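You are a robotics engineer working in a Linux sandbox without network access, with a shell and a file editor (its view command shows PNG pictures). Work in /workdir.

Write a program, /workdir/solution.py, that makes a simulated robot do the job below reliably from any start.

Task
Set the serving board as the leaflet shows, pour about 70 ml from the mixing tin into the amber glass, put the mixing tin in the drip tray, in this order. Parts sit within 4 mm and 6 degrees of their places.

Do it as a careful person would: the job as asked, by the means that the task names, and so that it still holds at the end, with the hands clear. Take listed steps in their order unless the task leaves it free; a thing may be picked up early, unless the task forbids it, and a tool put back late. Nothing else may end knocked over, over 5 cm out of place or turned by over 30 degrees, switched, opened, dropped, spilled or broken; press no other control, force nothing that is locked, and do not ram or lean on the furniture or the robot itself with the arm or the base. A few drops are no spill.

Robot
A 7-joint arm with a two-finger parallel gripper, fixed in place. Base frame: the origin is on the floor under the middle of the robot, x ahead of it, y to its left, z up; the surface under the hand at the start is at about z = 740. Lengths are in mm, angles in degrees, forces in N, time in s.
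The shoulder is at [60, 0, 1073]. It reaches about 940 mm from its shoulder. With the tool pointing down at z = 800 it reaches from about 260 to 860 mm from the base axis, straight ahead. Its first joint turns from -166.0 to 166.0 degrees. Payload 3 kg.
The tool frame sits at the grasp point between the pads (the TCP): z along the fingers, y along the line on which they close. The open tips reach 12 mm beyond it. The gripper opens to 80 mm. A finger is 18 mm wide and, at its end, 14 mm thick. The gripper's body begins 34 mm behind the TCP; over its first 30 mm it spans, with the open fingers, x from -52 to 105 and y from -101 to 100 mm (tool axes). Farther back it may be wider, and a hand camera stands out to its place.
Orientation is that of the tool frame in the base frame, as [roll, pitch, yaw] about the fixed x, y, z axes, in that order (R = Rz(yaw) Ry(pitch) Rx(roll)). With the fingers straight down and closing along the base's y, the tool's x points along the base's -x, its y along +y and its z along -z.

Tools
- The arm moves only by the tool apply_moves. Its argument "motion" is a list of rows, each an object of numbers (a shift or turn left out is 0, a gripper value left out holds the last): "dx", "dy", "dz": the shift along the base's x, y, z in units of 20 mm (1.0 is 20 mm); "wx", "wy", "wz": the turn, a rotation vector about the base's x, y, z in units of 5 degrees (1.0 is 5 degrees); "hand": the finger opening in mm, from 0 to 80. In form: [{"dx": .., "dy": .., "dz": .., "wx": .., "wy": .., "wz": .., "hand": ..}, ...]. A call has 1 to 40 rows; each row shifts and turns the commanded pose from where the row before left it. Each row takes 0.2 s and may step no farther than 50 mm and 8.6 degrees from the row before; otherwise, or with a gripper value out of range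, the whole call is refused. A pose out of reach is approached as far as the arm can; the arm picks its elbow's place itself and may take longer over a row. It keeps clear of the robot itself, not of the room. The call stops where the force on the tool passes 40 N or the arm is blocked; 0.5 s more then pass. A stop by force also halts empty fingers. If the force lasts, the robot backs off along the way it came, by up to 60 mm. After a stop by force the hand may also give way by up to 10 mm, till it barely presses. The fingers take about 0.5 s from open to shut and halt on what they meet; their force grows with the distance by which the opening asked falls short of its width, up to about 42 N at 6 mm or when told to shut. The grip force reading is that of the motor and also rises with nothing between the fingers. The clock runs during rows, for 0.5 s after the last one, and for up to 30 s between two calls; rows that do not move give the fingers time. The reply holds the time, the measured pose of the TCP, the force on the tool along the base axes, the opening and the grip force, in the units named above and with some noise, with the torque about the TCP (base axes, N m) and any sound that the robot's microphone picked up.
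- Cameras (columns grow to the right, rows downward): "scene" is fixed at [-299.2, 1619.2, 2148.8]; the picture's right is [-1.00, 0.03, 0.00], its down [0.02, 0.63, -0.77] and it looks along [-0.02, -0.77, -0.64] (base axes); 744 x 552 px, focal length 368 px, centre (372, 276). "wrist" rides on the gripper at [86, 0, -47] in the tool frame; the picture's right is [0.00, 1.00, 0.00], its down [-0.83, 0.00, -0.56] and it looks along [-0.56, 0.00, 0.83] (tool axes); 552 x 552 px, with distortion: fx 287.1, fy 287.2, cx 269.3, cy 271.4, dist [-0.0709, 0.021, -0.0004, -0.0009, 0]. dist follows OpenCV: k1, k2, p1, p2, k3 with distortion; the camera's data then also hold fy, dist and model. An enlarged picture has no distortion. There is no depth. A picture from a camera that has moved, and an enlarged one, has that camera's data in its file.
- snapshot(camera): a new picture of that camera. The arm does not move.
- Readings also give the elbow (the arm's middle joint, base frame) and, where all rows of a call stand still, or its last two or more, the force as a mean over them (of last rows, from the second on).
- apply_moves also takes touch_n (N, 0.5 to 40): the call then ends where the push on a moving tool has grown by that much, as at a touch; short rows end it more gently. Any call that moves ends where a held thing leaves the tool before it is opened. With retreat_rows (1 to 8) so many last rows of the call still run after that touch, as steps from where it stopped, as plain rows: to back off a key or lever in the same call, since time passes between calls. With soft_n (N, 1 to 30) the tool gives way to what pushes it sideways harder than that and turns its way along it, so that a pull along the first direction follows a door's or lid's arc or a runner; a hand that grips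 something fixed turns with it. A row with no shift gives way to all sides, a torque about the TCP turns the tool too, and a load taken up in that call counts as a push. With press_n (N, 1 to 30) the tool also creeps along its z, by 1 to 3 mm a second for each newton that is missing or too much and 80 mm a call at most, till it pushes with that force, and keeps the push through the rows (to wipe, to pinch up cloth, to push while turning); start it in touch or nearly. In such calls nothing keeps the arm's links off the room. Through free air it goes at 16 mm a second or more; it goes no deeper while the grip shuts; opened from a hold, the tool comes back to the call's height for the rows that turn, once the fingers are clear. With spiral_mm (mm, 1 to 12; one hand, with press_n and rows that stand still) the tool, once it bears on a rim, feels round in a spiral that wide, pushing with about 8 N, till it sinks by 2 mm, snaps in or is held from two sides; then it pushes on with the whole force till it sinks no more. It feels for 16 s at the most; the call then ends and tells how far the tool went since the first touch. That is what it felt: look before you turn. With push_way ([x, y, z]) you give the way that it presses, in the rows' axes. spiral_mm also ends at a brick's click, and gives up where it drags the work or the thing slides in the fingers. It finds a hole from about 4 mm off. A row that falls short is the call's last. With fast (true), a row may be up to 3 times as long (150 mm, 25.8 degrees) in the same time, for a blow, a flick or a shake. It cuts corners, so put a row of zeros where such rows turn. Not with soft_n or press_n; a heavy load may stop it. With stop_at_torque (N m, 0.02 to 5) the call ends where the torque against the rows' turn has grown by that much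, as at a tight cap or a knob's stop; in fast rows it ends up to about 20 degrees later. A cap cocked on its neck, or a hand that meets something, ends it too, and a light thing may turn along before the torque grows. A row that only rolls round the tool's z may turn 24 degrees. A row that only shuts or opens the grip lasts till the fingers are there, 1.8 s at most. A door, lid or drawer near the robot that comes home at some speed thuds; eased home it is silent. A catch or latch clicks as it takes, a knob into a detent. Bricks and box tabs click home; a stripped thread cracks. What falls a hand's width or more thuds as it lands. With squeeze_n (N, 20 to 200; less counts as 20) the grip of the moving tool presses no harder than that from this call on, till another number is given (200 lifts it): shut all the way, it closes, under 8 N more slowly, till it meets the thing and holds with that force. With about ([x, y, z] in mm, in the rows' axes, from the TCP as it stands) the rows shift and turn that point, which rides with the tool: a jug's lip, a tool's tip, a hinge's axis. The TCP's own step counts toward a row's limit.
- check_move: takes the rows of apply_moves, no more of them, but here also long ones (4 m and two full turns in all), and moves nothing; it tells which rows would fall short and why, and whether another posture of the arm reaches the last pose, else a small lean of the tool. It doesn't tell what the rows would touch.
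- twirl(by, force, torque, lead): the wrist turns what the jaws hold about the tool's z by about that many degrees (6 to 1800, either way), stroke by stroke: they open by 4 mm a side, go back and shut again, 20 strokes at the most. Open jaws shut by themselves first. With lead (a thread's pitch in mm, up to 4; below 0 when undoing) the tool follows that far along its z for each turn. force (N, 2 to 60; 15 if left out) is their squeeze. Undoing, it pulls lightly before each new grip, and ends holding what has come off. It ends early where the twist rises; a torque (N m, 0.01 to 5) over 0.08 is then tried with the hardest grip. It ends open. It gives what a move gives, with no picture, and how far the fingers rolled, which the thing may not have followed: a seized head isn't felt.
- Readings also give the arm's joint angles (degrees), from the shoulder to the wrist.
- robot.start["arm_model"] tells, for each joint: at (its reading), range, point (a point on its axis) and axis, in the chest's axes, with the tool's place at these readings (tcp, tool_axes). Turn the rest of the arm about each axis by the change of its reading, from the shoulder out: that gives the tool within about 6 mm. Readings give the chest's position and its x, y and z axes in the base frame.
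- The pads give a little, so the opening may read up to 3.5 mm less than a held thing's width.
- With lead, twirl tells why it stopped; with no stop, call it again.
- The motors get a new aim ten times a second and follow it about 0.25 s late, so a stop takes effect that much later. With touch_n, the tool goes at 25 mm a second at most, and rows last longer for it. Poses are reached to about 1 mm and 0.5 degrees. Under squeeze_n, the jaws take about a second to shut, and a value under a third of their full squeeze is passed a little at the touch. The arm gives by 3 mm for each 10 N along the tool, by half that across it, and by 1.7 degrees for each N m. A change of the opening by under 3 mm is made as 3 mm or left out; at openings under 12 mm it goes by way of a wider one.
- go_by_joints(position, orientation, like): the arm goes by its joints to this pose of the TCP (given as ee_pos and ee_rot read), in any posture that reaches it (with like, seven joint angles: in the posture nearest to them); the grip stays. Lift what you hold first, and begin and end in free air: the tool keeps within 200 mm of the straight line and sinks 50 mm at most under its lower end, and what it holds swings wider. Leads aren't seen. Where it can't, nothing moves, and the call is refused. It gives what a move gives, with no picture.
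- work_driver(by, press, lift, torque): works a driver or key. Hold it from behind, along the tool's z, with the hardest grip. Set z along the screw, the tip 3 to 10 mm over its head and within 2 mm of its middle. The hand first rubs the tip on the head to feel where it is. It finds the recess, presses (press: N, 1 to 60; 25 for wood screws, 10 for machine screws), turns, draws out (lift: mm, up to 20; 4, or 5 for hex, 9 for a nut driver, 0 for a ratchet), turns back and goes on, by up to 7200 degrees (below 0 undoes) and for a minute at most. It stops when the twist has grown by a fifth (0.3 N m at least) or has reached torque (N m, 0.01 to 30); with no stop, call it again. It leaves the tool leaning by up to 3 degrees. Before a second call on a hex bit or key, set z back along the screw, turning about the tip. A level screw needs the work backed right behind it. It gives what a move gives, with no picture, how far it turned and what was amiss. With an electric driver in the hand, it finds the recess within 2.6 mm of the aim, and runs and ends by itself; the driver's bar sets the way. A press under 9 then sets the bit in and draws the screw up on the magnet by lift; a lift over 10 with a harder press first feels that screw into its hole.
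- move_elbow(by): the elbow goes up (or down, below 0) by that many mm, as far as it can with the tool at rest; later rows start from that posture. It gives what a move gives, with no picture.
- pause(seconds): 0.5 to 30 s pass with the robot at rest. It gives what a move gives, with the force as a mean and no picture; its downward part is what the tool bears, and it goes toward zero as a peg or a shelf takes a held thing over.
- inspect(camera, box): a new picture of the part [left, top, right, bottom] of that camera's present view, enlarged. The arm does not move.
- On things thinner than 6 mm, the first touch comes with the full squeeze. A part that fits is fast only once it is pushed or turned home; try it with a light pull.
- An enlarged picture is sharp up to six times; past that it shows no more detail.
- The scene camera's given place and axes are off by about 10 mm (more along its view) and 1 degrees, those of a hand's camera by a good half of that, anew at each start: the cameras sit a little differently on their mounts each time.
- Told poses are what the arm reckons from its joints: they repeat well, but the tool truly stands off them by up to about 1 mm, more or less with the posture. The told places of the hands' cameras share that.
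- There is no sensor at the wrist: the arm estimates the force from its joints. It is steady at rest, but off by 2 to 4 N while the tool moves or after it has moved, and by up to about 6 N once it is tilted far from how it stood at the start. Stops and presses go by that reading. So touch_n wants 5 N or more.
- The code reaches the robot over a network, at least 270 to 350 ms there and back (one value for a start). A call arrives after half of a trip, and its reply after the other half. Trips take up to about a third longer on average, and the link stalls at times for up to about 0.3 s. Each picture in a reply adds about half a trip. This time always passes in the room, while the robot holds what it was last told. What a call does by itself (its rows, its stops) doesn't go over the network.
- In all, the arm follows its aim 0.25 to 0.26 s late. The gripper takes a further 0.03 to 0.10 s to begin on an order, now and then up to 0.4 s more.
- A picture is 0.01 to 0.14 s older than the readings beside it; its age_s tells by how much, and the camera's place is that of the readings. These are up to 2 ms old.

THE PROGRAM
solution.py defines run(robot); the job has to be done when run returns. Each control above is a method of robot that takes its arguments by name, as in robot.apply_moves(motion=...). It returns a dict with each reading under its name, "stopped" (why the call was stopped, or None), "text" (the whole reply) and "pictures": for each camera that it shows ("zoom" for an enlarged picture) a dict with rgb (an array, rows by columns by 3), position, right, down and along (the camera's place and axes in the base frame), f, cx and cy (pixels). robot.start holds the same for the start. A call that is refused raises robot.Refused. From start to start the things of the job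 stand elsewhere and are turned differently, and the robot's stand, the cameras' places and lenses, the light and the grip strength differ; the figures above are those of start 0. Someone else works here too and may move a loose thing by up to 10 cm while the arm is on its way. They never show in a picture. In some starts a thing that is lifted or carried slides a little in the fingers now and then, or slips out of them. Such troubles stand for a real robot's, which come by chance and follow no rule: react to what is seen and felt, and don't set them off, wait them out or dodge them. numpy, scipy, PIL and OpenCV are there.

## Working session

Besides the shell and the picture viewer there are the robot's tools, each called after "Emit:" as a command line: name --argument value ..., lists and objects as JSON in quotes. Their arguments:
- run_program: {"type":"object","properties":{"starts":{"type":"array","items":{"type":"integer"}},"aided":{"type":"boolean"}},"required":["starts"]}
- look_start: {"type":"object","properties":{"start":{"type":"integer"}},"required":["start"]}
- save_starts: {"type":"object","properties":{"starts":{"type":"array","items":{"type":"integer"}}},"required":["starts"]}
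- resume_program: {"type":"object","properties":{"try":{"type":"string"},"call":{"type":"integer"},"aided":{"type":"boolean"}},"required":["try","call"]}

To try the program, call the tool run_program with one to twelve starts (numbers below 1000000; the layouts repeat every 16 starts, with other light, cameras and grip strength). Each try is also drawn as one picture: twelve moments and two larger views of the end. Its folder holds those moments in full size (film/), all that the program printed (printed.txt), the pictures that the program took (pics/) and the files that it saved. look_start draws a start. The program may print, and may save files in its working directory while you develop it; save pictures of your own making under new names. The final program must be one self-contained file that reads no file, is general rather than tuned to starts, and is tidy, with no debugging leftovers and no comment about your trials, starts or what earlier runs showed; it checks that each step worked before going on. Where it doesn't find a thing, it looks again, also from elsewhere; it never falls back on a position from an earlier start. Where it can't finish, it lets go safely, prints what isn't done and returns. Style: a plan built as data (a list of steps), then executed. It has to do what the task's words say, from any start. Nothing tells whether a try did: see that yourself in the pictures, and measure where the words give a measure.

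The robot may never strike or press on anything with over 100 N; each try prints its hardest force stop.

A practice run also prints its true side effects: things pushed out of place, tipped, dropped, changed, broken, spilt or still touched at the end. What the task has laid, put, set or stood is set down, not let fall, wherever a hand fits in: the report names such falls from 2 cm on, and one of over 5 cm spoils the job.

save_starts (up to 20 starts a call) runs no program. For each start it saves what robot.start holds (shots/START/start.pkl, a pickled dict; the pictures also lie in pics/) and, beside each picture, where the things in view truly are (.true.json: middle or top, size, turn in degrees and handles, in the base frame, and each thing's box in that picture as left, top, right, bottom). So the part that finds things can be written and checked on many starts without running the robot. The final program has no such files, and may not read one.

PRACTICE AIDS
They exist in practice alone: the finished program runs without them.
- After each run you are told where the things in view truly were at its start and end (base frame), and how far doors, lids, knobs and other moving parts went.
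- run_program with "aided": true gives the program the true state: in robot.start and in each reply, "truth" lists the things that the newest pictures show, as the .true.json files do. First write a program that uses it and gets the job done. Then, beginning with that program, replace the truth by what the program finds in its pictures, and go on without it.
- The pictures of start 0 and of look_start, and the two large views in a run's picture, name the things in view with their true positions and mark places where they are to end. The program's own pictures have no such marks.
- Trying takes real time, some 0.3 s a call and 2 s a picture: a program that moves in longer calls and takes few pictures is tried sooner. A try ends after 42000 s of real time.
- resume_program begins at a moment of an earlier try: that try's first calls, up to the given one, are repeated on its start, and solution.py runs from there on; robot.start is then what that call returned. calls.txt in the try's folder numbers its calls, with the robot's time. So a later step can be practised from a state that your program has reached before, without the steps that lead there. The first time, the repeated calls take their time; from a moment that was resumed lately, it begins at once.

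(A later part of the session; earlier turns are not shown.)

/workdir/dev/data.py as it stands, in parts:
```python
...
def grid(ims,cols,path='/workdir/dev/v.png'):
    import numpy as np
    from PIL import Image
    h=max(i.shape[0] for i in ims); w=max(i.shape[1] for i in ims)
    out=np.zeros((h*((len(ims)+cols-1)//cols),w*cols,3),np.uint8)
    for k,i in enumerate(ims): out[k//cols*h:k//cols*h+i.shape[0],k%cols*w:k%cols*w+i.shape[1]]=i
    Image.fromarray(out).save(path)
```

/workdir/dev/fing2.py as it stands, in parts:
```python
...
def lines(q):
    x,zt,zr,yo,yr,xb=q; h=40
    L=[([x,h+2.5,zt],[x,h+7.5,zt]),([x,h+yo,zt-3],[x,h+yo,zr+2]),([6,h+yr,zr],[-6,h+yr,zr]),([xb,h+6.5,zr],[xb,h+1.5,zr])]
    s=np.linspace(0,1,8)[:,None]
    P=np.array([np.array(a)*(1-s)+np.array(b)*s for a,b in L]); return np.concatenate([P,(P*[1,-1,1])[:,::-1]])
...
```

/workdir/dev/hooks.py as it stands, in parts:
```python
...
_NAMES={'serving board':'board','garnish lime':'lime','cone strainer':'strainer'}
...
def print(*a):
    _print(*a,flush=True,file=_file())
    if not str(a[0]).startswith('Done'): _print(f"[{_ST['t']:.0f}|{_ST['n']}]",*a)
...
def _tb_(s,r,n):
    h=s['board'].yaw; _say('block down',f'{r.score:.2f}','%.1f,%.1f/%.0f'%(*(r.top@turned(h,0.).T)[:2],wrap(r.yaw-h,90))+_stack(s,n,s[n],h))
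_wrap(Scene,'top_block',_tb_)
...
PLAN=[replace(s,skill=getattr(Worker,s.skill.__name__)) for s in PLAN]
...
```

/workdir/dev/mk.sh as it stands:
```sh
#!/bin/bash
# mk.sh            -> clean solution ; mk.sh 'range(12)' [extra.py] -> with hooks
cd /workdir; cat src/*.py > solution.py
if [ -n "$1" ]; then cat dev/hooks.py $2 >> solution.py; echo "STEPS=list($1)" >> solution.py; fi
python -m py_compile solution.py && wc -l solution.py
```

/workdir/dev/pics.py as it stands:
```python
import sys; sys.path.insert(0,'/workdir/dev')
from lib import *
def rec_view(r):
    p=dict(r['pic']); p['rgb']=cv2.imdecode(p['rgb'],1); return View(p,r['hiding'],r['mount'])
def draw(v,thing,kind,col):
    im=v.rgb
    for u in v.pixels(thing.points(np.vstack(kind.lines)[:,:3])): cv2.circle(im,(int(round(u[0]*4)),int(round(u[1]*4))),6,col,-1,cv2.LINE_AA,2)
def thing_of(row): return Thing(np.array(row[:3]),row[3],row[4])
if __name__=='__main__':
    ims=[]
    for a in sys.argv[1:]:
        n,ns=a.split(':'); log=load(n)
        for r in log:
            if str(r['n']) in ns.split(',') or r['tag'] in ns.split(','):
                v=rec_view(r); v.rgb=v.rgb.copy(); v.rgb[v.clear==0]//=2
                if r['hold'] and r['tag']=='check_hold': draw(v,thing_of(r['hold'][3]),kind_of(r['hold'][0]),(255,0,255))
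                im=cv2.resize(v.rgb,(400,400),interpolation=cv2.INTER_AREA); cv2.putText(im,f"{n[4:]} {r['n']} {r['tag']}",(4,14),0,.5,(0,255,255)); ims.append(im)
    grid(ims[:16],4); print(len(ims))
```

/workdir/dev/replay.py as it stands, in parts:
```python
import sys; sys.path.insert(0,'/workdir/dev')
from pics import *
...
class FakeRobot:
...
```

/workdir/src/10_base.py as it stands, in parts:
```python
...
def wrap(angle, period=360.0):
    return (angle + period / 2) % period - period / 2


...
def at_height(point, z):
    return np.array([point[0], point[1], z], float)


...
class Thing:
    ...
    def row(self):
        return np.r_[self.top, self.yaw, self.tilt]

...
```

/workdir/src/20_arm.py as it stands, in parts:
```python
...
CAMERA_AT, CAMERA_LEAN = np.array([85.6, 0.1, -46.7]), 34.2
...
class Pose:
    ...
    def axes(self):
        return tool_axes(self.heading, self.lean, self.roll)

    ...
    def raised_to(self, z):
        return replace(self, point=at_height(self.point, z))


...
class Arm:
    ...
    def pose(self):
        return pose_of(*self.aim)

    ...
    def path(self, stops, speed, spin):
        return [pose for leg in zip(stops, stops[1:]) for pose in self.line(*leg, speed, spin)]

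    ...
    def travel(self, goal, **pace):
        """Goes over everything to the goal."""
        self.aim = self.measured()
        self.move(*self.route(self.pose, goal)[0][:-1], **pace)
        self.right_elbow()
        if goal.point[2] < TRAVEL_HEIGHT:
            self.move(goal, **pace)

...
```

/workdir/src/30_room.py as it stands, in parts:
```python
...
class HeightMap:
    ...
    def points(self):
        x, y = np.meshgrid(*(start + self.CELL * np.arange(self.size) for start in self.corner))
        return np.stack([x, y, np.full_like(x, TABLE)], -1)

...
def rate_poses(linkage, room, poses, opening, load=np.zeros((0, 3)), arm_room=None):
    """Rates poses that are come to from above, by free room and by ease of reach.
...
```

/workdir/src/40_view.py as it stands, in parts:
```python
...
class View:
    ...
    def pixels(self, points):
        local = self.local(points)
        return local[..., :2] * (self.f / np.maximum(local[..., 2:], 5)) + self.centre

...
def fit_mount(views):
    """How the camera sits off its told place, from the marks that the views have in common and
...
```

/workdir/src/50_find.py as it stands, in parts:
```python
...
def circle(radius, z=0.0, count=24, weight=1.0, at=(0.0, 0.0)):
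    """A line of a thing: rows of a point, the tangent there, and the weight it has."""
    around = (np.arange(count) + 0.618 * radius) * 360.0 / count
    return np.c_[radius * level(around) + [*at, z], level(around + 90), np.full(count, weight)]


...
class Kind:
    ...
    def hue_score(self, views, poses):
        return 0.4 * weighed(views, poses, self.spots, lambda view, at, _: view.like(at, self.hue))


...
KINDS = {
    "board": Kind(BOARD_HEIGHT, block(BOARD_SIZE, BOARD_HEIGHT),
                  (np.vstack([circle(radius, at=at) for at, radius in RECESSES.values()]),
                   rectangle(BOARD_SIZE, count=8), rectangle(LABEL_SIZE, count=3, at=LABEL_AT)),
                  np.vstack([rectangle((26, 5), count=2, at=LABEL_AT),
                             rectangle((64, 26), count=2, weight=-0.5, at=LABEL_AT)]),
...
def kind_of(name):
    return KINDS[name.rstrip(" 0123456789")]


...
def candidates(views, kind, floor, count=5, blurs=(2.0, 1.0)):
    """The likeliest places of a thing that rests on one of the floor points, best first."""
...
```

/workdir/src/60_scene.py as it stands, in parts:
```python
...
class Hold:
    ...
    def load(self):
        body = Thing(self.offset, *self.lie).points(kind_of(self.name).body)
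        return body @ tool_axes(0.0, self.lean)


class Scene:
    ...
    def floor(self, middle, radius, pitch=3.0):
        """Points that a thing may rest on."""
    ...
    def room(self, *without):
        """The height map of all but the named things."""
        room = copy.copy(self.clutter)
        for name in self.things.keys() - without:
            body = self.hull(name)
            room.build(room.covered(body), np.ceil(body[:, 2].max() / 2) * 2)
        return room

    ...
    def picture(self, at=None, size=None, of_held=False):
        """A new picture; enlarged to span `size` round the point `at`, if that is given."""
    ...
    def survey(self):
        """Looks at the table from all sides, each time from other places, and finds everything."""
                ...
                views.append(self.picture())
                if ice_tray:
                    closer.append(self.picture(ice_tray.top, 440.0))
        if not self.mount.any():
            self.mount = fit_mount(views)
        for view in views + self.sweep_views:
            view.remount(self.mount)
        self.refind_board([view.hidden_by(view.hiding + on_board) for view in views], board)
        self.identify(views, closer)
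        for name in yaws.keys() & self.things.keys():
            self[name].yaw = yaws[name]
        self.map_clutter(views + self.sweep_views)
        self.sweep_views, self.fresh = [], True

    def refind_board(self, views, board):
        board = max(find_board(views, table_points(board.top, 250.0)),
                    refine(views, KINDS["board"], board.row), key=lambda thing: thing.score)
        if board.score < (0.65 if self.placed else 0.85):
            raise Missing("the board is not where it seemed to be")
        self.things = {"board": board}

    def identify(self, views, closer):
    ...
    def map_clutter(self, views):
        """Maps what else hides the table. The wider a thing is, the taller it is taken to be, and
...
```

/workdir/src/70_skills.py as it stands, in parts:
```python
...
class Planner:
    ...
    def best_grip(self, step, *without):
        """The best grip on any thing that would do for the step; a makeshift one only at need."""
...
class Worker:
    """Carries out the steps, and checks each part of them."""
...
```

Emit:
run_program --starts '[48,49,50,51,53,55,56,57,58,60,61,63]' --aided true

```text
start 48: the simulator could not run this start; take another

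start 49: the program ran to its end; ended at 1159 s after 520 calls; force stops 0; side effects: none; picture: runs/040_start49/film.png
truly, at the start (base frame, mm): serving board middle [294.0, 494.0, 752.0], turned -44.0 degrees; amber glass middle [437.0, 513.0, 810.0], turned 166.0 degrees; soda glass middle [277.0, 720.0, 810.0], turned -124.0 degrees; ice block middle [21.0, 585.0, 758.0], turned -47.0 degrees; ice block middle [62.0, 541.0, 758.0], turned -47.0 degrees; ice block middle [65.0, 626.0, 758.0], turned -47.0 degrees; ice block middle [106.0, 582.0, 758.0], turned -47.0 degrees; ice block middle [109.0, 667.0, 758.0], turned -47.0 degrees; ice block middle [150.0, 623.0, 758.0], turned -47.0 degrees; cone strainer middle [409.0, 332.0, 762.0], turned 112.0 degrees; garnish lime middle [238.0, 346.0, 752.0], turned -57.0 degrees; mixing tin middle [161.0, 459.0, 803.0], turned -100.0 degrees; serve drips top [538.0, 378.0, 744.0], turned -46.0 degrees
truly, at the end (base frame, mm): serving board middle [294.0, 494.0, 752.0], turned -44.0 degrees; amber glass middle [315.0, 486.0, 822.0], turned 77.0 degrees; soda glass middle [242.0, 557.0, 822.0], turned 86.0 degrees; ice block middle [242.0, 559.0, 778.0], turned -46.0 degrees; ice block middle [242.0, 558.0, 836.0], turned -41.0 degrees; ice block middle [242.0, 559.0, 807.0], turned -44.0 degrees; cone strainer middle [315.0, 486.0, 884.0], turned 83.0 degrees; garnish lime middle [368.0, 436.0, 764.0], turned -146.0 degrees; mixing tin middle [537.0, 378.0, 807.0], turned -147.0 degrees; serve drips top [538.0, 378.0, 744.0], turned -46.0 degrees; strainer rest middle [346.0, 276.0, 760.0], turned -45.0 degrees; bitters box middle [530.0, 241.0, 756.0], turned -45.0 degrees; drip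 tray middle [538.0, 378.0, 746.0], turned -46.0 degrees; whiskey stones box middle [452.0, 163.0, 753.0], turned -45.0 degrees; shipping label middle [656.0, 303.0, 815.0], turned -45.0 degrees; dried rosemary box middle [585.0, 186.0, 753.0], turned -45.0 degrees
[1044|474] Poured 73 ml.

start 50: the simulator could not run this start; take another

start 51: the program did not end by itself; ended at 51 s after 23 calls; force stops 0; side effects: none; picture: runs/040_start51/film.png
truly, at the start (base frame, mm): serving board middle [349.0, 604.0, 752.0], turned -44.0 degrees; amber glass middle [336.0, 462.0, 810.0], turned -72.0 degrees; soda glass middle [301.0, 833.0, 810.0], turned -91.0 degrees; ice block middle [93.0, 694.0, 758.0], turned -39.0 degrees; ice block middle [140.0, 656.0, 758.0], turned -39.0 degrees; ice block middle [131.0, 741.0, 758.0], turned -39.0 degrees; ice block middle [178.0, 703.0, 758.0], turned -39.0 degrees; ice block middle [168.0, 787.0, 758.0], turned -39.0 degrees; ice block middle [215.0, 750.0, 758.0], turned -39.0 degrees; cone strainer middle [211.0, 588.0, 762.0], turned 72.0 degrees; garnish lime middle [542.0, 471.0, 752.0], turned -154.0 degrees; mixing tin middle [461.0, 785.0, 803.0], turned -14.0 degrees; serve drips top [565.0, 628.0, 744.0], turned -66.0 degrees
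truly, at the end (base frame, mm): serving board middle [349.0, 604.0, 752.0], turned -44.0 degrees; amber glass middle [336.0, 462.0, 810.0], turned -72.0 degrees; soda glass middle [301.0, 833.0, 810.0], turned -91.0 degrees; ice block middle [93.0, 694.0, 758.0], turned -39.0 degrees; ice block middle [140.0, 656.0, 758.0], turned -39.0 degrees; ice block middle [131.0, 741.0, 758.0], turned -39.0 degrees; ice block middle [178.0, 703.0, 758.0], turned -39.0 degrees; ice block middle [168.0, 787.0, 758.0], turned -39.0 degrees; ice block middle [215.0, 750.0, 758.0], turned -39.0 degrees; cone strainer middle [211.0, 588.0, 762.0], turned 72.0 degrees; garnish lime middle [542.0, 471.0, 752.0], turned -154.0 degrees; mixing tin middle [461.0, 785.0, 803.0], turned -14.0 degrees; serve drips top [565.0, 628.0, 744.0], turned -66.0 degrees; strainer rest middle [417.0, 417.0, 760.0], turned -45.0 degrees; ice tray middle [154.0, 722.0, 744.0], turned -39.0 degrees; drip tray middle [565.0, 628.0, 746.0], turned -66.0 degrees

start 53: the simulator could not run this start; take another

start 55: the program ran to its end; ended at 1033 s after 449 calls; force stops 0; side effects: none; picture: runs/040_start55/film.png
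truly, at the start (base frame, mm): serving board middle [307.0, 477.0, 752.0], turned -45.0 degrees; amber glass middle [358.0, 640.0, 810.0], turned 65.0 degrees; soda glass middle [209.0, 409.0, 810.0], turned -72.0 degrees; ice block middle [71.0, 580.0, 758.0], turned -45.0 degrees; ice block middle [113.0, 537.0, 758.0], turned -45.0 degrees; ice block middle [113.0, 622.0, 758.0], turned -45.0 degrees; ice block middle [156.0, 580.0, 758.0], turned -45.0 degrees; ice block middle [156.0, 665.0, 758.0], turned -45.0 degrees; ice block middle [198.0, 622.0, 758.0], turned -45.0 degrees; cone strainer middle [604.0, 387.0, 762.0], turned -120.0 degrees; garnish lime middle [402.0, 527.0, 752.0], turned -49.0 degrees; mixing tin middle [495.0, 304.0, 803.0], turned -42.0 degrees; serve drips top [595.0, 419.0, 744.0], turned 140.0 degrees
truly, at the end (base frame, mm): serving board middle [307.0, 477.0, 752.0], turned -45.0 degrees; amber glass middle [328.0, 468.0, 822.0], turned 35.0 degrees; soda glass middle [256.0, 540.0, 822.0], turned -72.0 degrees; ice block middle [256.0, 541.0, 778.0], turned -40.0 degrees; ice block middle [257.0, 541.0, 807.0], turned -131.0 degrees; ice block middle [257.0, 540.0, 836.0], turned -46.0 degrees; cone strainer middle [604.0, 387.0, 762.0], turned -120.0 degrees; garnish lime middle [380.0, 417.0, 764.0], turned -125.0 degrees; mixing tin middle [495.0, 304.0, 803.0], turned -42.0 degrees; serve drips top [595.0, 419.0, 744.0], turned 140.0 degrees; strainer rest middle [382.0, 240.0, 760.0], turned -45.0 degrees; bitters box middle [566.0, 205.0, 756.0], turned -45.0 degrees; whiskey stones box middle [488.0, 127.0, 753.0], turned -45.0 degrees; drip tray middle [595.0, 419.0, 746.0], turned 140.0 degrees; shipping label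 middle [692.0, 267.0, 815.0], turned -45.0 degrees; dried rosemary box middle [620.0, 151.0, 753.0], turned -45.0 degrees
[640|315] Trouble with the strainer on the amber glass: the strainer has not been found.
[699|335] Trouble with the strainer on the amber glass: the strainer has shifted.
[711|341] Trouble with the strainer on the amber glass: the strainer is not where it was.
[746|357] Trouble with the strainer on the amber glass: the strainer has not been found.
[816|377] Trouble with the strainer on the amber glass: the strainer is not where it was.
[880|398] Trouble with the strainer on the amber glass: the strainer is not where it was.
[925|415] Trouble with the strainer on the amber glass: the strainer has not been found.
[1001|436] Trouble with the strainer on the amber glass: the strainer is not where it was.
[1005|437] Not done: the strainer on the amber glass; 70 ml in the amber glass; the mixing tin in the drip tray.

start 56: the simulator could not run this start; take another

start 57: the program ran to its end; ended at 1091 s after 499 calls; force stops 0; side effects: none; picture: runs/040_start57/film.png
truly, at the start (base frame, mm): serving board middle [559.0, 199.0, 752.0], turned -41.0 degrees; amber glass middle [767.0, 269.0, 810.0], turned 32.0 degrees; soda glass middle [528.0, 561.0, 810.0], turned -27.0 degrees; ice block middle [277.0, 296.0, 758.0], turned -41.0 degrees; ice block middle [322.0, 256.0, 758.0], turned -41.0 degrees; ice block middle [317.0, 341.0, 758.0], turned -41.0 degrees; ice block middle [362.0, 301.0, 758.0], turned -41.0 degrees; ice block middle [356.0, 386.0, 758.0], turned -41.0 degrees; ice block middle [401.0, 346.0, 758.0], turned -41.0 degrees; cone strainer middle [681.0, 60.0, 762.0], turned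 -52.0 degrees; garnish lime middle [526.0, 77.0, 752.0], turned -146.0 degrees; mixing tin middle [621.0, 372.0, 803.0], turned -110.0 degrees; serve drips top [859.0, 149.0, 744.0], turned -26.0 degrees
truly, at the end (base frame, mm): serving board middle [559.0, 199.0, 752.0], turned -41.0 degrees; amber glass middle [579.0, 194.0, 822.0], turned 86.0 degrees; soda glass middle [505.0, 258.0, 822.0], turned -170.0 degrees; ice block middle [506.0, 257.0, 807.0], turned -129.0 degrees; ice block middle [505.0, 258.0, 778.0], turned 140.0 degrees; ice block middle [502.0, 260.0, 836.0], turned -43.0 degrees; cone strainer middle [580.0, 194.0, 884.0], turned 12.0 degrees; garnish lime middle [634.0, 144.0, 764.0], turned -53.0 degrees; mixing tin middle [859.0, 149.0, 807.0], turned -15.0 degrees; serve drips top [859.0, 149.0, 744.0], turned -26.0 degrees; strainer rest middle [629.0, -7.0, 760.0], turned -45.0 degrees; whiskey stones box middle [735.0, -120.0, 753.0], turned -45.0 degrees; bitters box middle [813.0, -42.0, 756.0], turned -45.0 degrees
[123|62] Trouble with the amber glass in the middle recess: a move ended early (stopped in row 3: the held thing left the tool; the commanded pose is now the measured one).
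[975|454] Poured 68 ml.

start 58: the program ran to its end; ended at 1184 s after 535 calls; force stops 0; side effects: none; picture: runs/040_start58/film.png
truly, at the start (base frame, mm): serving board middle [397.0, 463.0, 752.0], turned 54.0 degrees; amber glass middle [217.0, 357.0, 810.0], turned 171.0 degrees; soda glass middle [313.0, 749.0, 810.0], turned -113.0 degrees; ice block middle [103.0, 523.0, 758.0], turned -44.0 degrees; ice block middle [146.0, 481.0, 758.0], turned -44.0 degrees; ice block middle [145.0, 566.0, 758.0], turned -44.0 degrees; ice block middle [188.0, 525.0, 758.0], turned -44.0 degrees; ice block middle [186.0, 609.0, 758.0], turned -44.0 degrees; ice block middle [230.0, 568.0, 758.0], turned -44.0 degrees; cone strainer middle [592.0, 337.0, 766.0], turned -72.0 degrees; garnish lime middle [544.0, 213.0, 752.0], turned -96.0 degrees; mixing tin middle [458.0, 314.0, 803.0], turned -51.0 degrees; serve drips top [600.0, 355.0, 744.0], turned -18.0 degrees
truly, at the end (base frame, mm): serving board middle [397.0, 463.0, 752.0], turned 54.0 degrees; amber glass middle [401.0, 486.0, 822.0], turned 164.0 degrees; soda glass middle [343.0, 405.0, 822.0], turned 121.0 degrees; ice block middle [344.0, 404.0, 836.0], turned -37.0 degrees; ice block middle [344.0, 403.0, 778.0], turned -127.0 degrees; ice block middle [344.0, 403.0, 807.0], turned -36.0 degrees; cone strainer middle [402.0, 486.0, 884.0], turned 147.0 degrees; garnish lime middle [443.0, 544.0, 764.0], turned 167.0 degrees; mixing tin middle [600.0, 356.0, 807.0], turned -121.0 degrees; serve drips top [600.0, 355.0, 744.0], turned -18.0 degrees; strainer rest middle [417.0, 205.0, 760.0], turned -45.0 degrees; drip tray middle [600.0, 355.0, 746.0], turned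 -18.0 degrees; bitters box middle [601.0, 170.0, 756.0], turned -45.0 degrees; shipping label middle [727.0, 232.0, 815.0], turned -45.0 degrees; whiskey stones box middle [523.0, 92.0, 753.0], turned -45.0 degrees; leaflet middle [618.0, 644.0, 873.0], turned -50.0 degrees
[1073|489] Poured 68 ml.

start 60: the program ran to its end; ended at 1367 s after 643 calls; force stops 0; side effects: none; picture: runs/040_start60/film.png
truly, at the start (base frame, mm): serving board middle [300.0, 522.0, 752.0], turned -43.0 degrees; amber glass middle [473.0, 564.0, 810.0], turned -113.0 degrees; soda glass middle [277.0, 809.0, 810.0], turned 177.0 degrees; ice block middle [57.0, 635.0, 758.0], turned -46.0 degrees; ice block middle [99.0, 592.0, 758.0], turned -46.0 degrees; ice block middle [100.0, 677.0, 758.0], turned -46.0 degrees; ice block middle [142.0, 634.0, 758.0], turned -46.0 degrees; ice block middle [143.0, 719.0, 758.0], turned -46.0 degrees; ice block middle [185.0, 676.0, 758.0], turned -46.0 degrees; cone strainer middle [186.0, 463.0, 762.0], turned 44.0 degrees; garnish lime middle [268.0, 330.0, 752.0], turned 169.0 degrees; mixing tin middle [432.0, 673.0, 803.0], turned -175.0 degrees; serve drips top [547.0, 439.0, 744.0], turned -156.0 degrees
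truly, at the end (base frame, mm): serving board middle [300.0, 522.0, 752.0], turned -43.0 degrees; amber glass middle [320.0, 515.0, 822.0], turned -110.0 degrees; soda glass middle [248.0, 585.0, 822.0], turned 0.0 degrees; ice block middle [247.0, 584.0, 778.0], turned -133.0 degrees; ice block middle [246.0, 584.0, 807.0], turned -134.0 degrees; ice block middle [246.0, 584.0, 836.0], turned -44.0 degrees; cone strainer middle [321.0, 515.0, 884.0], turned 137.0 degrees; garnish lime middle [375.0, 466.0, 764.0], turned 141.0 degrees; mixing tin middle [547.0, 440.0, 807.0], turned 74.0 degrees; serve drips top [547.0, 439.0, 744.0], turned -156.0 degrees; strainer rest middle [382.0, 311.0, 760.0], turned -45.0 degrees; drip tray middle [547.0, 439.0, 746.0], turned -156.0 degrees; bitters box middle [566.0, 276.0, 756.0], turned -45.0 degrees; whiskey stones box middle [488.0, 198.0, 753.0], turned -45.0 degrees; shipping label middle [692.0, 338.0, 815.0], turned -45.0 degrees; dried rosemary box middle [620.0, 221.0, 753.0], turned -45.0 degrees
[1260|598] Poured 71 ml.

start 61: the program ran to its end; ended at 1089 s after 502 calls; force stops 0; side effects: none; picture: runs/040_start61/film.png
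truly, at the start (base frame, mm): serving board middle [334.0, 556.0, 752.0], turned -40.0 degrees; amber glass middle [454.0, 641.0, 810.0], turned -117.0 degrees; soda glass middle [330.0, 804.0, 810.0], turned 54.0 degrees; ice block middle [56.0, 640.0, 758.0], turned -43.0 degrees; ice block middle [100.0, 599.0, 758.0], turned -43.0 degrees; ice block middle [96.0, 684.0, 758.0], turned -43.0 degrees; ice block middle [140.0, 643.0, 758.0], turned -43.0 degrees; ice block middle [137.0, 728.0, 758.0], turned -43.0 degrees; ice block middle [181.0, 687.0, 758.0], turned -43.0 degrees; cone strainer middle [460.0, 276.0, 762.0], turned 34.0 degrees; garnish lime middle [227.0, 493.0, 752.0], turned -39.0 degrees; mixing tin middle [475.0, 399.0, 803.0], turned -5.0 degrees; serve drips top [592.0, 469.0, 744.0], turned 155.0 degrees
truly, at the end (base frame, mm): serving board middle [334.0, 556.0, 752.0], turned -40.0 degrees; amber glass middle [355.0, 551.0, 822.0], turned 14.0 degrees; soda glass middle [276.0, 614.0, 822.0], turned -167.0 degrees; ice block middle [277.0, 612.0, 778.0], turned -130.0 degrees; ice block middle [276.0, 613.0, 807.0], turned -40.0 degrees; ice block middle [277.0, 614.0, 836.0], turned -39.0 degrees; cone strainer middle [355.0, 551.0, 884.0], turned 54.0 degrees; garnish lime middle [411.0, 504.0, 764.0], turned -65.0 degrees; mixing tin middle [592.0, 471.0, 807.0], turned -138.0 degrees; serve drips top [592.0, 469.0, 744.0], turned 155.0 degrees; strainer rest middle [382.0, 311.0, 760.0], turned -45.0 degrees; bitters box middle [566.0, 276.0, 756.0], turned -45.0 degrees; drip tray middle [592.0, 469.0, 746.0], turned 155.0 degrees; whiskey stones box middle [488.0, 198.0, 753.0], turned -45.0 degrees; shipping label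 middle [692.0, 338.0, 815.0], turned -45.0 degrees; dried rosemary box middle [620.0, 221.0, 753.0], turned -45.0 degrees
[683|333] Trouble with the lime in the small recess: the lime is not where it should be.
[976|455] Poured 74 ml.

start 63: the program ran to its end; ended at 948 s after 465 calls; force stops 0; side effects: none; picture: runs/040_start63/film.png
truly, at the start (base frame, mm): serving board middle [366.0, 553.0, 752.0], turned 137.0 degrees; amber glass middle [463.0, 631.0, 810.0], turned 16.0 degrees; soda glass middle [165.0, 576.0, 810.0], turned -64.0 degrees; ice block middle [34.0, 703.0, 758.0], turned -43.0 degrees; ice block middle [78.0, 662.0, 758.0], turned -43.0 degrees; ice block middle [75.0, 747.0, 758.0], turned -43.0 degrees; ice block middle [119.0, 706.0, 758.0], turned -43.0 degrees; ice block middle [115.0, 791.0, 758.0], turned -43.0 degrees; ice block middle [159.0, 750.0, 758.0], turned -43.0 degrees; cone strainer middle [519.0, 446.0, 762.0], turned -143.0 degrees; garnish lime middle [232.0, 521.0, 752.0], turned -28.0 degrees; mixing tin middle [406.0, 751.0, 803.0], turned 167.0 degrees; serve drips top [580.0, 557.0, 744.0], turned 62.0 degrees
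truly, at the end (base frame, mm): serving board middle [366.0, 553.0, 752.0], turned 137.0 degrees; amber glass middle [344.0, 560.0, 822.0], turned -102.0 degrees; soda glass middle [418.0, 491.0, 822.0], turned -92.0 degrees; ice block middle [419.0, 493.0, 778.0], turned -134.0 degrees; ice block middle [417.0, 493.0, 836.0], turned -133.0 degrees; ice block middle [418.0, 493.0, 807.0], turned -43.0 degrees; cone strainer middle [344.0, 560.0, 884.0], turned -157.0 degrees; garnish lime middle [291.0, 610.0, 764.0], turned -72.0 degrees; mixing tin middle [582.0, 556.0, 807.0], turned 88.0 degrees; serve drips top [580.0, 557.0, 744.0], turned 62.0 degrees; strainer rest middle [382.0, 382.0, 760.0], turned -45.0 degrees; whiskey stones box middle [488.0, 269.0, 753.0], turned -45.0 degrees; drip tray middle [580.0, 557.0, 746.0], turned 62.0 degrees; dried rosemary box middle [620.0, 292.0, 753.0], turned -45.0 degrees; cane sugar box middle [547.0, 210.0, 755.0], turned -45.0 degrees; label feeder middle [715.0, 432.0, 777.0], turned -45.0 degrees
[834|416] Poured 70 ml.
```

```bash
cd /workdir; ls runs/040_start51 runs/040_start48 2>&1 | head -20; cat runs/040_start51/printed.txt | tail; tail -3 runs/040_start51/calls.txt | cut -c1-200; cat runs/040_start51/trace.txt | tail -3; free -m; for k in 49 55 57 58 60 61 63; do echo "== $k"; grep -E "block down|rock|\] ice |stays" runs/040_start$k/trace.txt | sed -E 's/^ +\[[0-9]+\|/[/; s/block down/D/' | grep -v "\] ice " | tr '\n' ' '; echo; done
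```

```text
runs/040_start48:
pics
printed.txt
solution.py
trace.txt

runs/040_start51:
calls.txt
film
film.png
pics
printed.txt
solution.py
trace.txt
21 45.7 s snapshot
22 50.4 s apply_moves
23 50.8 s snapshot
   [16|7] joints [ 10. -24. -23. 117.  -9.  90.   9.] [-20. -22.  -0. 117.  -0.  90.   0.] [ 0.3 -0.2  0. ]
   [28|10] joints [-60. -36. 116.  79.  42.  86.  82.] [74. 21.  1. 81. 10. 77. 99.] [-0.3  0.2  0.4]
               total        used        free      shared  buff/cache   available
Mem:            3984         326        3723          13         117        3658
Swap:              0           0           0
== 49
[104] D 1.27 -0.4,-0.3/1 true 0,0/1 [135] D 1.27 -7.1,-1.2/-15 true 1,-2/-0 -6,-1/-13 [150] rock 7 turn 90 [179] D 1.35 0.7,-0.7/-1 true 1,-0/-1 1,-0/-1 [206] D 1.28 0.4,1.1/1 true 1,-0/-1 1,-0/-1 1,2/-0 [235] D 1.43 -1.4,0.0/1 true -2,1/1 [263] D 1.08 4.5,-4.7/5 true -1,0/1 4,-4/3 [278] rock 7 turn -90 [312] D 1.30 -1.1,-1.0/3 true -3,-1/-1 -1,-1/3 [338] D 0.99 4.6,1.0/-3 true -3,-1/-1 -1,-1/2 4,1/-1 [353] rock 7 turn -90 [382] D 1.13 -1.4,1.4/3 true -1,1/-2 -1,1/0 -1,1/3 
== 55
[106] D 1.19 1.8,0.4/-2 true 1,1/-1 [132] D 1.33 -0.0,1.4/0 true 1,1/-1 -0,1/0 [161] D 1.14 0.7,0.0/0 true 1,1/-1 -1,2/0 1,1/0 [189] D 1.45 -0.0,0.7/0 true 0,0/-1 [213] D 1.32 0.3,1.1/0 true -1,1/-1 -0,1/0 [239] D 1.25 4.2,4.3/0 true -1,1/-1 -0,1/0 4,4/0 [254] rock 7 turn -90 [278] D 1.03 0.4,-0.4/-4 true -1,1/5 -0,1/4 1,1/-1 
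== 57
[121] D 1.26 1.1,1.0/1 true 1,1/1 [146] D 1.22 0.5,1.7/5 true 0,0/1 1,2/6 [161] rock 7 turn 90 [190] D 1.15 -2.1,0.1/0 true -2,1/1 -2,1/0 [218] D 1.29 2.5,0.2/2 true -2,1/1 -1,0/0 2,1/3 [249] D 1.13 -0.4,-0.3/-2 true 0,0/-1 [275] D 1.05 -3.2,-0.9/-2 true 0,0/0 -4,-0/0 [293] rock 7 turn -90 [333] D 1.17 0.3,-0.4/2 true 0,0/1 0,0/2 [359] D 1.11 -2.5,-0.9/-4 true 0,0/1 1,-0/2 -4,-0/-2 
== 58
[107] D 1.17 0.5,1.0/-1 true 1,2/-1 [135] D 1.27 1.0,-0.5/3 true 0,1/0 1,1/2 [164] D 1.30 -2.8,-6.4/7 true 0,1/-1 1,-0/2 -3,-6/7 [180] rock 7 turn 90 [224] D 1.35 -1.3,-1.6/-1 true -0,-1/-1 -1,-2/-1 -1,-2/0 [250] D 1.28 0.3,-0.4/-1 true 0,0/0 [276] D 1.19 -1.6,-5.5/-1 true -1,-1/0 -2,-5/-1 [291] rock 7 turn -90 [332] D 1.19 -3.1,0.8/-1 true -3,1/0 -4,1/0 [348] rock 7 turn 90 [375] D 1.27 -0.6,-1.7/1 true -1,-2/-1 -1,-2/0 [402] D 1.11 -0.1,-0.7/-3 true -1,-2/-1 -1,-2/0 -0,-1/-1 
== 60
[111] D 0.95 1.1,1.7/0 true 1,2/0 [139] D 1.05 1.0,-1.1/0 true 1,2/0 1,-1/0 [168] D 1.12 -2.8,2.2/2 true 1,2/0 2,1/-1 -3,3/4 [185] rock 7 turn 90 [217] D 0.90 3.5,-0.8/-2 true -1,-1/-1 -1,-1/-1 -1,-1/-1 [233] rock 7 turn 90 [261] D 0.97 0.7,1.4/-4 true 0,1/-4 0,1/-5 1,2/-5 [287] D 1.14 0.3,-1.1/0 true -0,-1/0 [312] D 0.99 -1.6,5.4/0 true -0,-1/0 -3,6/1 [329] rock 7 turn -90 [358] D 1.11 -0.0,-0.7/2 true 0,0/2 -1,-1/2 [384] D 1.11 -3.4,5.0/10 true -1,-5/2 -0,-8/4 -4,4/10 [400] rock 7 turn -90 [432] D 0.96 -0.8,-2.8/-2 true -1,-2/-1 -1,-2/-2 -1,-2/-2 [447] rock 7 turn -90 [488] D 0.86 1.0,-1.8/0 true -0,-1/0 -1,-2/-1 -1,-2/-1 
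== 61
[109] D 1.22 -0.3,0.4/-1 true -1,1/-0 [137] D 1.19 -4.6,-3.8/1 true 1,2/1 -5,-4/-0 [156] rock 7 turn 90 [188] D 1.35 0.6,-0.8/-5 true -0,-1/-5 1,-1/-5 [215] D 1.36 1.0,-1.2/1 true -1,-1/1 1,-1/1 [241] D 1.27 -1.0,1.2/1 true -1,-1/1 1,-0/1 -1,2/1 [271] D 1.37 1.3,-1.5/1 true 2,-1/-0 [296] D 1.31 0.3,-0.4/1 true 2,-1/-0 1,-1/-0 [326] D 0.97 0.0,0.0/3 true 2,-1/-0 1,-1/-0 1,1/1 
== 63
[105] D 1.05 2.5,1.0/2 true 3,-0/0 [130] D 1.15 3.2,2.4/0 true 2,-1/0 3,3/0 [145] rock 7 turn -90 [173] D 1.15 -0.7,2.1/-3 true 0,1/-3 0,1/-4 [200] D 1.22 1.9,-7.1/-3 true 0,1/-2 0,0/-4 2,-8/-3 [215] rock 7 turn -90 [239] D 1.23 -1.4,-0.7/2 true -2,-1/4 -2,-1/4 -2,-1/3 [269] D 1.25 -0.1,-2.1/-2 true 1,-2/-1 [296] D 1.12 -0.0,-1.4/0 true 1,-2/-1 1,-1/0 [328] D 1.05 0.7,-0.7/0 true 1,-2/-1 1,-1/0 2,-1/0 
```

```bash
cd /workdir && grep -E "survey|strainer" runs/040_start55/trace.txt | cut -c1-330; grep -n -B8 -A8 "Trouble" runs/040_start61/trace.txt | cut -c1-200
```

```text
   [45|23] survey mount [ 2.3 -0.7 -2.3  0.4 -0.2  0.5] {'board': 1.1, 'driay': 1.03, 'iceay': 1.09, 'limme': 1.24, 'mixin': 1.1, 'ambss': 1.07, 'sodss': 1.0, 'strst': 0.92, 'ice 0': 0.67, 'ice 1': 0.66, 'ice 2': 0.66, 'ice 3': 0.65, 'ice 4': 0.61, 'ice 5': 0.6}
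Trouble with the strainer on the amber glass: the strainer has not been found.
   [674|331] survey mount [ 2.3 -0.7 -2.3  0.4 -0.2  0.5] {'board': 0.77, 'driay': 1.03, 'iceay': 1.14, 'ambss': 0.0, 'sodss': 0.0, 'limme': 0.0, 'mixin': 1.13, 'strst': 0.92, 'strer': 0.74}
   [674|331] take strainer [-6.   0.4  4. ] lean 10 turn 152 lie (np.float64(176.0), np.float64(75.12712557240505))
   [699|335] examine strainer 1.17 [196.1 647.8 775.1  45.   60.1]  err [-421.7  247.     1.9] yaw -15 tilt 52
Trouble with the strainer on the amber glass: the strainer has shifted.
   [703|336] take strainer [-0.  -0.  -2.4] lean 30 turn 147 lie (0.0, 0.0)
Trouble with the strainer on the amber glass: the strainer is not where it was.
   [746|357] survey mount [ 2.3 -0.7 -2.3  0.4 -0.2  0.5] {'board': 0.79, 'driay': 1.06, 'iceay': 1.08, 'ambss': 0.0, 'sodss': 0.0, 'limme': 0.0, 'mixin': 1.07, 'strst': 0.96}
Trouble with the strainer on the amber glass: the strainer has not been found.
   [796|373] survey mount [ 2.3 -0.7 -2.3  0.4 -0.2  0.5] {'board': 0.77, 'driay': 1.04, 'iceay': 1.1, 'ambss': 0.0, 'sodss': 0.0, 'limme': 0.0, 'mixin': 1.09, 'strst': 0.88, 'strer': 0.71}
   [796|373] take strainer [-0.  -0.  -2.4] lean 33 turn -41 lie (0.0, 0.0)
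Trouble with the strainer on the amber glass: the strainer is not where it was.
   [860|394] survey mount [ 2.3 -0.7 -2.3  0.4 -0.2  0.5] {'board': 0.78, 'driay': 1.04, 'iceay': 1.1, 'ambss': 0.0, 'sodss': 0.0, 'limme': 0.0, 'mixin': 1.09, 'strst': 0.95, 'strer': 0.75}
   [860|394] take strainer [ 5.9 -1.2  4. ] lean 0 turn -20 lie (np.float64(-12.0), np.float64(75.12712557240505))
Trouble with the strainer on the amber glass: the strainer is not where it was.
   [925|415] survey mount [ 2.3 -0.7 -2.3  0.4 -0.2  0.5] {'board': 0.75, 'driay': 1.05, 'iceay': 1.05, 'ambss': 0.0, 'sodss': 0.0, 'limme': 0.0, 'mixin': 1.09, 'strst': 0.93}
Trouble with the strainer on the amber glass: the strainer has not been found.
   [978|432] survey mount [ 2.3 -0.7 -2.3  0.4 -0.2  0.5] {'board': 0.77, 'driay': 1.04, 'iceay': 1.12, 'ambss': 0.0, 'sodss': 0.0, 'limme': 0.0, 'mixin': 1.11, 'strst': 0.91, 'strer': 0.71}
   [978|432] take strainer [-4.9  3.5  4. ] lean 10 turn -178 lie (np.float64(144.0), np.float64(75.12712557240505))
Trouble with the strainer on the amber glass: the strainer is not where it was.
Not done: the strainer on the amber glass; 70 ml in the amber glass; the mixing tin in the drip tray.
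104-   [628|305] confirm ice block 0 1.24 [181.8 686.9 773.   47.6   0. ]  err [ 0.8 -0.1  0.5] yaw 1 tilt 0
105-   [647|315] confirm soda glass 1.22 [ 276.2  614.2  892.  -175.3    0. ]  err [0.2 0.2 0. ] yaw -8 tilt 0
106-Done: ice block 3 into the soda glass.
107-   [666|326] block down 0.97 0.0,0.0/3 true 2,-1/-0 1,-1/-0 1,1/1
108-   [666|326] ice [([2.0, -0.9, -44.0], 0, 0), ([0.6, -0.8, -15.0], 0, 0), ([0.8, 0.6, 14.0], 1, 0)]
109-Done: a square stack of 3 in the soda glass.
110-   [666|326] take lime [-0.  -0.  -4.9] lean -20 turn 124 lie (0.0, 0.0)
111-   [680|331] examine lime 1.43 [226.6 493.3 763.5   0.    0. ]  err [-0.4  0.3 -0.2] yaw 39 tilt 0
112:Trouble with the lime in the small recess: the lime is not where it should be.
113-   [717|348] survey mount [-3.9 -1.9 -2.1  0.1 -0.7 -0.4] {'board': 1.07, 'driay': 1.25, 'iceay': 1.2, 'sodss': 0.0, 'ambss': 0.0, 'limme': 1.33, 'mixin': 1.18, 'strer': 1.13, 'strst': 1.16}
114-   [717|348] take mixing tin [ 0.   0.  18.6] lean 10 turn -179 lie (0.0, 0.0)
115-   [750|351] joints [ 63.  12. -21. 105.   4.  74.  -4.] [ 45.  12.  -1. 105.   0.  74.  -1.] [ 0.7 -0.3 -0.2]
116-   [753|353] examine mixing tin 1.32 [475.3 399.3 865.    0.    0. ]  err [ 0.3  0.3 -0.5] yaw 5 tilt 0
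117-   [758|357] confirm mixing tin 1.38 [475.1 399.4 865.    0.    0. ]  err [ 0.1  0.4 -0.5] yaw 5 tilt 0
118-   [771|364] hold True [ 0.   0.  18.6] 10.2 op 54.7 26.3 top [475.5 398.7 909.4]  err [-0.5 -0.3  0.9] yaw -40 tilt 0
119-   [787|367] stopped: in row 17: the force on the tool changed by as much  [-0.6, 3.2, -1.8] [216.2, 487.9, 847.4]
120-   [787|367] release [216.1 487.9 866. ]  err [-0.9 -0.1  0.5] yaw -40 tilt 1 j [59. 20. 12.]
```

```bash
cd /workdir && for k in 48 50 53 56; do echo $k $(ls runs/040_start$k/pics | wc -l) $(tail -1 runs/040_start$k/trace.txt | cut -c1-100); done; cat > /tmp/r2.py <<'EOF'
import sys,resource; sys.path.insert(0,'/workdir/dev')
from replay import *
rss=lambda:resource.getrusage(resource.RUSAGE_SELF).ru_maxrss//1024
n='040_start55'; log=load(n); first=next(x for x in log if x['tag']!='survey'); m=first['mount']; print('loaded',rss())
V=[rec_view(dict(x,mount=m)) for x in log[:log.index(first)]]; print(len(V),rss())
fit_mount(V[-7:]); print('mount',rss())
w=Worker(FakeRobot(n)); s=w.scene; V=V[-7:]; s.refind_board(V,thing_of(first['things']['board'])); print('board',rss()); s.identify(V,[]); print('identify',rss()); s.map_clutter(V); print('clutter',rss())
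w.planner.best_grip(PLAN[0]); w.planner.best_grip(PLAN[2]); print('plan',rss())
t=[t for x in log[:10] for t in x['truth'] if t['name']=='cone strainer'][0]; print(t)
k=KINDS['strainer']; c=np.array(t['centre'])
for f in candidates(V,k,s.floor(s['board'].top,480.),6): print('all',f.row,round(f.score,2))
F=candidates(V,k,s.floor(c,40.,2.),4)
for f in F: print('near',f.row,round(f.score,2),'hue',k.hue_score(V,f.row[None]))
ims=[]
for v in V:
    p=v.pixels(c); v.rgb=v.rgb.copy(); M=np.array([[4,0,200-4*p[0]],[0,4,200-4*p[1]]]); im=cv2.warpAffine(v.rgb,M,(400,400),flags=cv2.INTER_CUBIC)
    for u in v.pixels(F[0].points(k.lines[0][:,:3])): cv2.circle(im,tuple(int(x) for x in M@np.r_[u,1]),1,(255,0,255),-1)
    ims.append(im)
grid(ims,4)
EOF
python /tmp/r2.py
```

```text
48 24 [23|10] joints [ 4. 19. 30. 87. 0. 74. 104.] [29. 17. -0. 86. 10. 75. 98.] [-0.1 0.4 0.9
50 24 [25|10] joints [ 36. 22. 60. 92. -10. 73. 111.] [85. 13. 2. 92. 10. 73. 99.] [-1. -0.1 0.4
53 24 [28|10] joints [-51. -38. 112. 78. 44. 88. 81.] [81. 21. 2. 81. 9. 77. 99.] [-0. -0.2 0.3
56 24 [27|10] joints [-15. -28. 81. 109. 38. 79. 80.] [ 68. -2. 11. 111. 11. 68. 99.] [0.2 0.2
loaded 117
10 210
mount 303
board 303
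identify 362
clutter 413
plan 413
{'name': 'cone strainer', 'centre': [604.0, 387.0, 762.0], 'size': [59.0, 58.0, 45.0], 'yaw': -120.0, 'tilt': 52, 'foot_top_z': [720.0, 804.0]}
all [381.8 244.9 785.    0.    0. ] 0.75
all [208.6 621.2 755.5  -9.6  28.4] 0.61
all [653.6 312.7 781.2 132.   63.3] 0.55
all [649.3 334.4 774.2 -40.6  51. ] 0.54
all [655.8 301.2 763.5 163.5  41.7] 0.52
all [ 163.8  659.7  762.5 -110.9   48.1] 0.5
all [705.1 349.4 772.  165.8  56.9] 0.5
all [490.6 140.9 785.    0.    0. ] 0.45
all [207.3 605.4 789.    0.    0. ] 0.39
all [642.6 317.4 785.    0.    0. ] 0.38
near [607.  404.8 776.7  82.9  52. ] 0.82 hue [0.1]
near [569.2 402.2 789.    0.    0. ] 0.15 hue [-0.]
```

View /workdir/dev/v.png

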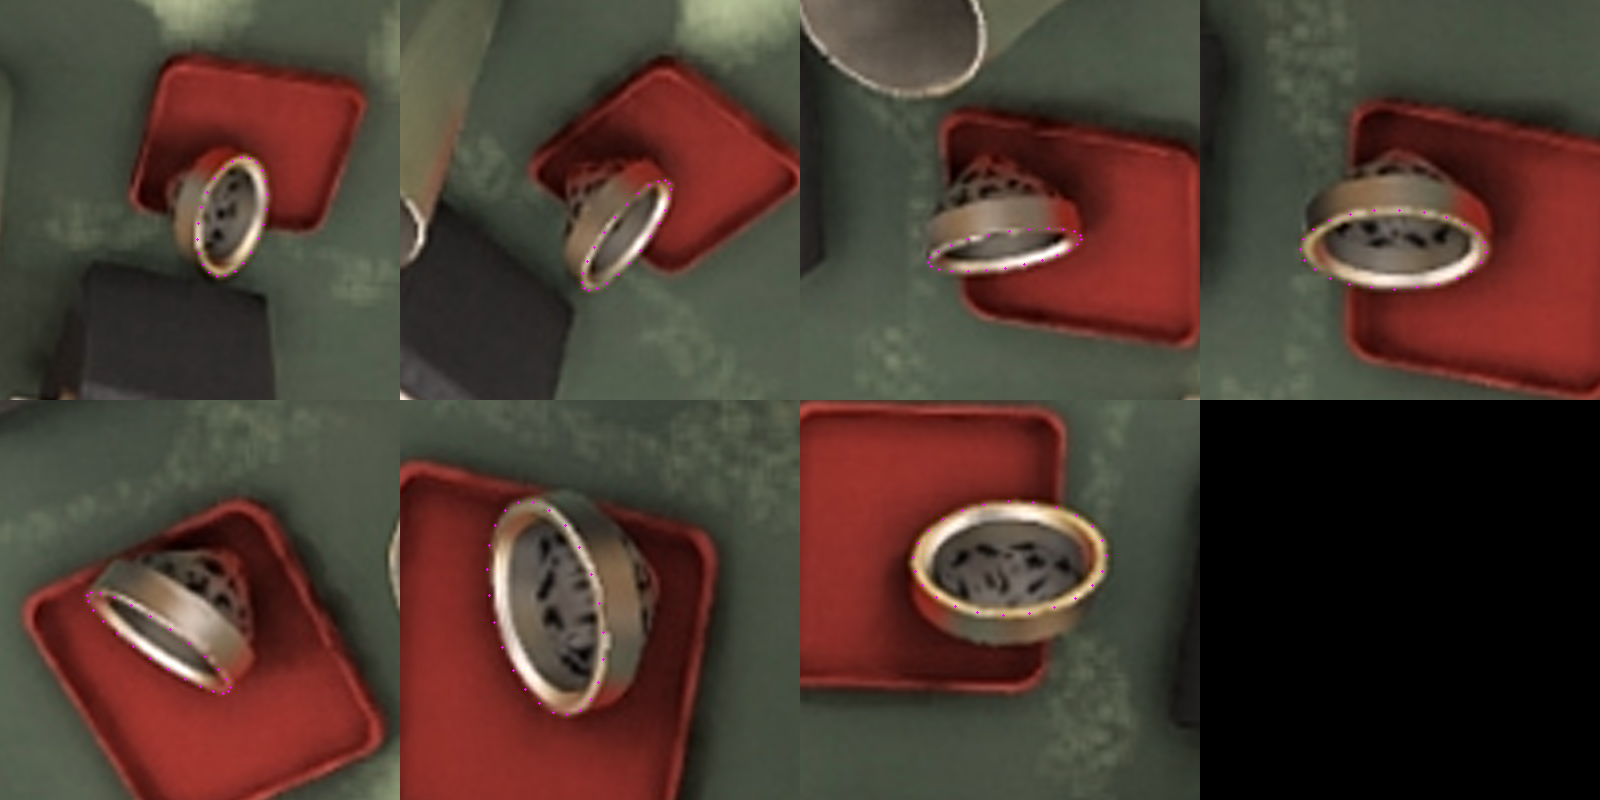

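```bash
cd /workdir; cat > dev/collect2.py <<'EOF'
def _collect(robot):
    w=Worker(robot); s=w.scene; arm=w.arm
    try: s.survey()
    except Trouble as e: print('survey',e); return
    T={}
    for r in _LOG:
        for t in r['truth']:
            if 'centre' in t: T[_NAMES.get(t['name'],t['name'])]=t
    rng=np.random.default_rng(int(_tm.time()*1000)%2**31)
    for name in ('strainer','strainer','strainer rest','lime','soda glass','amber glass','mixing tin','ice block'):
        t=T.get(name)
        if not t: continue
        c=np.array(t['centre']); peak=c[2]+kind_of(name).height/2+8*(t['tilt']>5); z=max(peak+60,905)
        poses=[Pose(at_height(c,0),rng.uniform(0,360),rng.choice([0.,10.,20.,30.,-10.])) for _ in range(40)]
        poses=[p.raised_to(peak+max(45,105-(p.axes@CAMERA_AT)[2])) for p in poses]
        ok=[p for p,r in zip(poses,rate_poses(arm.linkage,s.room(),poses,80.)) if r>10]
        if not ok: continue
        arm.travel(min(ok[:4],key=lambda p:abs(wrap(p.heading-arm.pose.heading))),speed=350.,spin=42.)
        _ST['tag']='close '+name; s.picture(at_height(c,peak),125.); _ST['tag']=''
_run=_collect
EOF
dev/mk.sh '[]' dev/collect2.py
```

```text
1952 solution.py
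```

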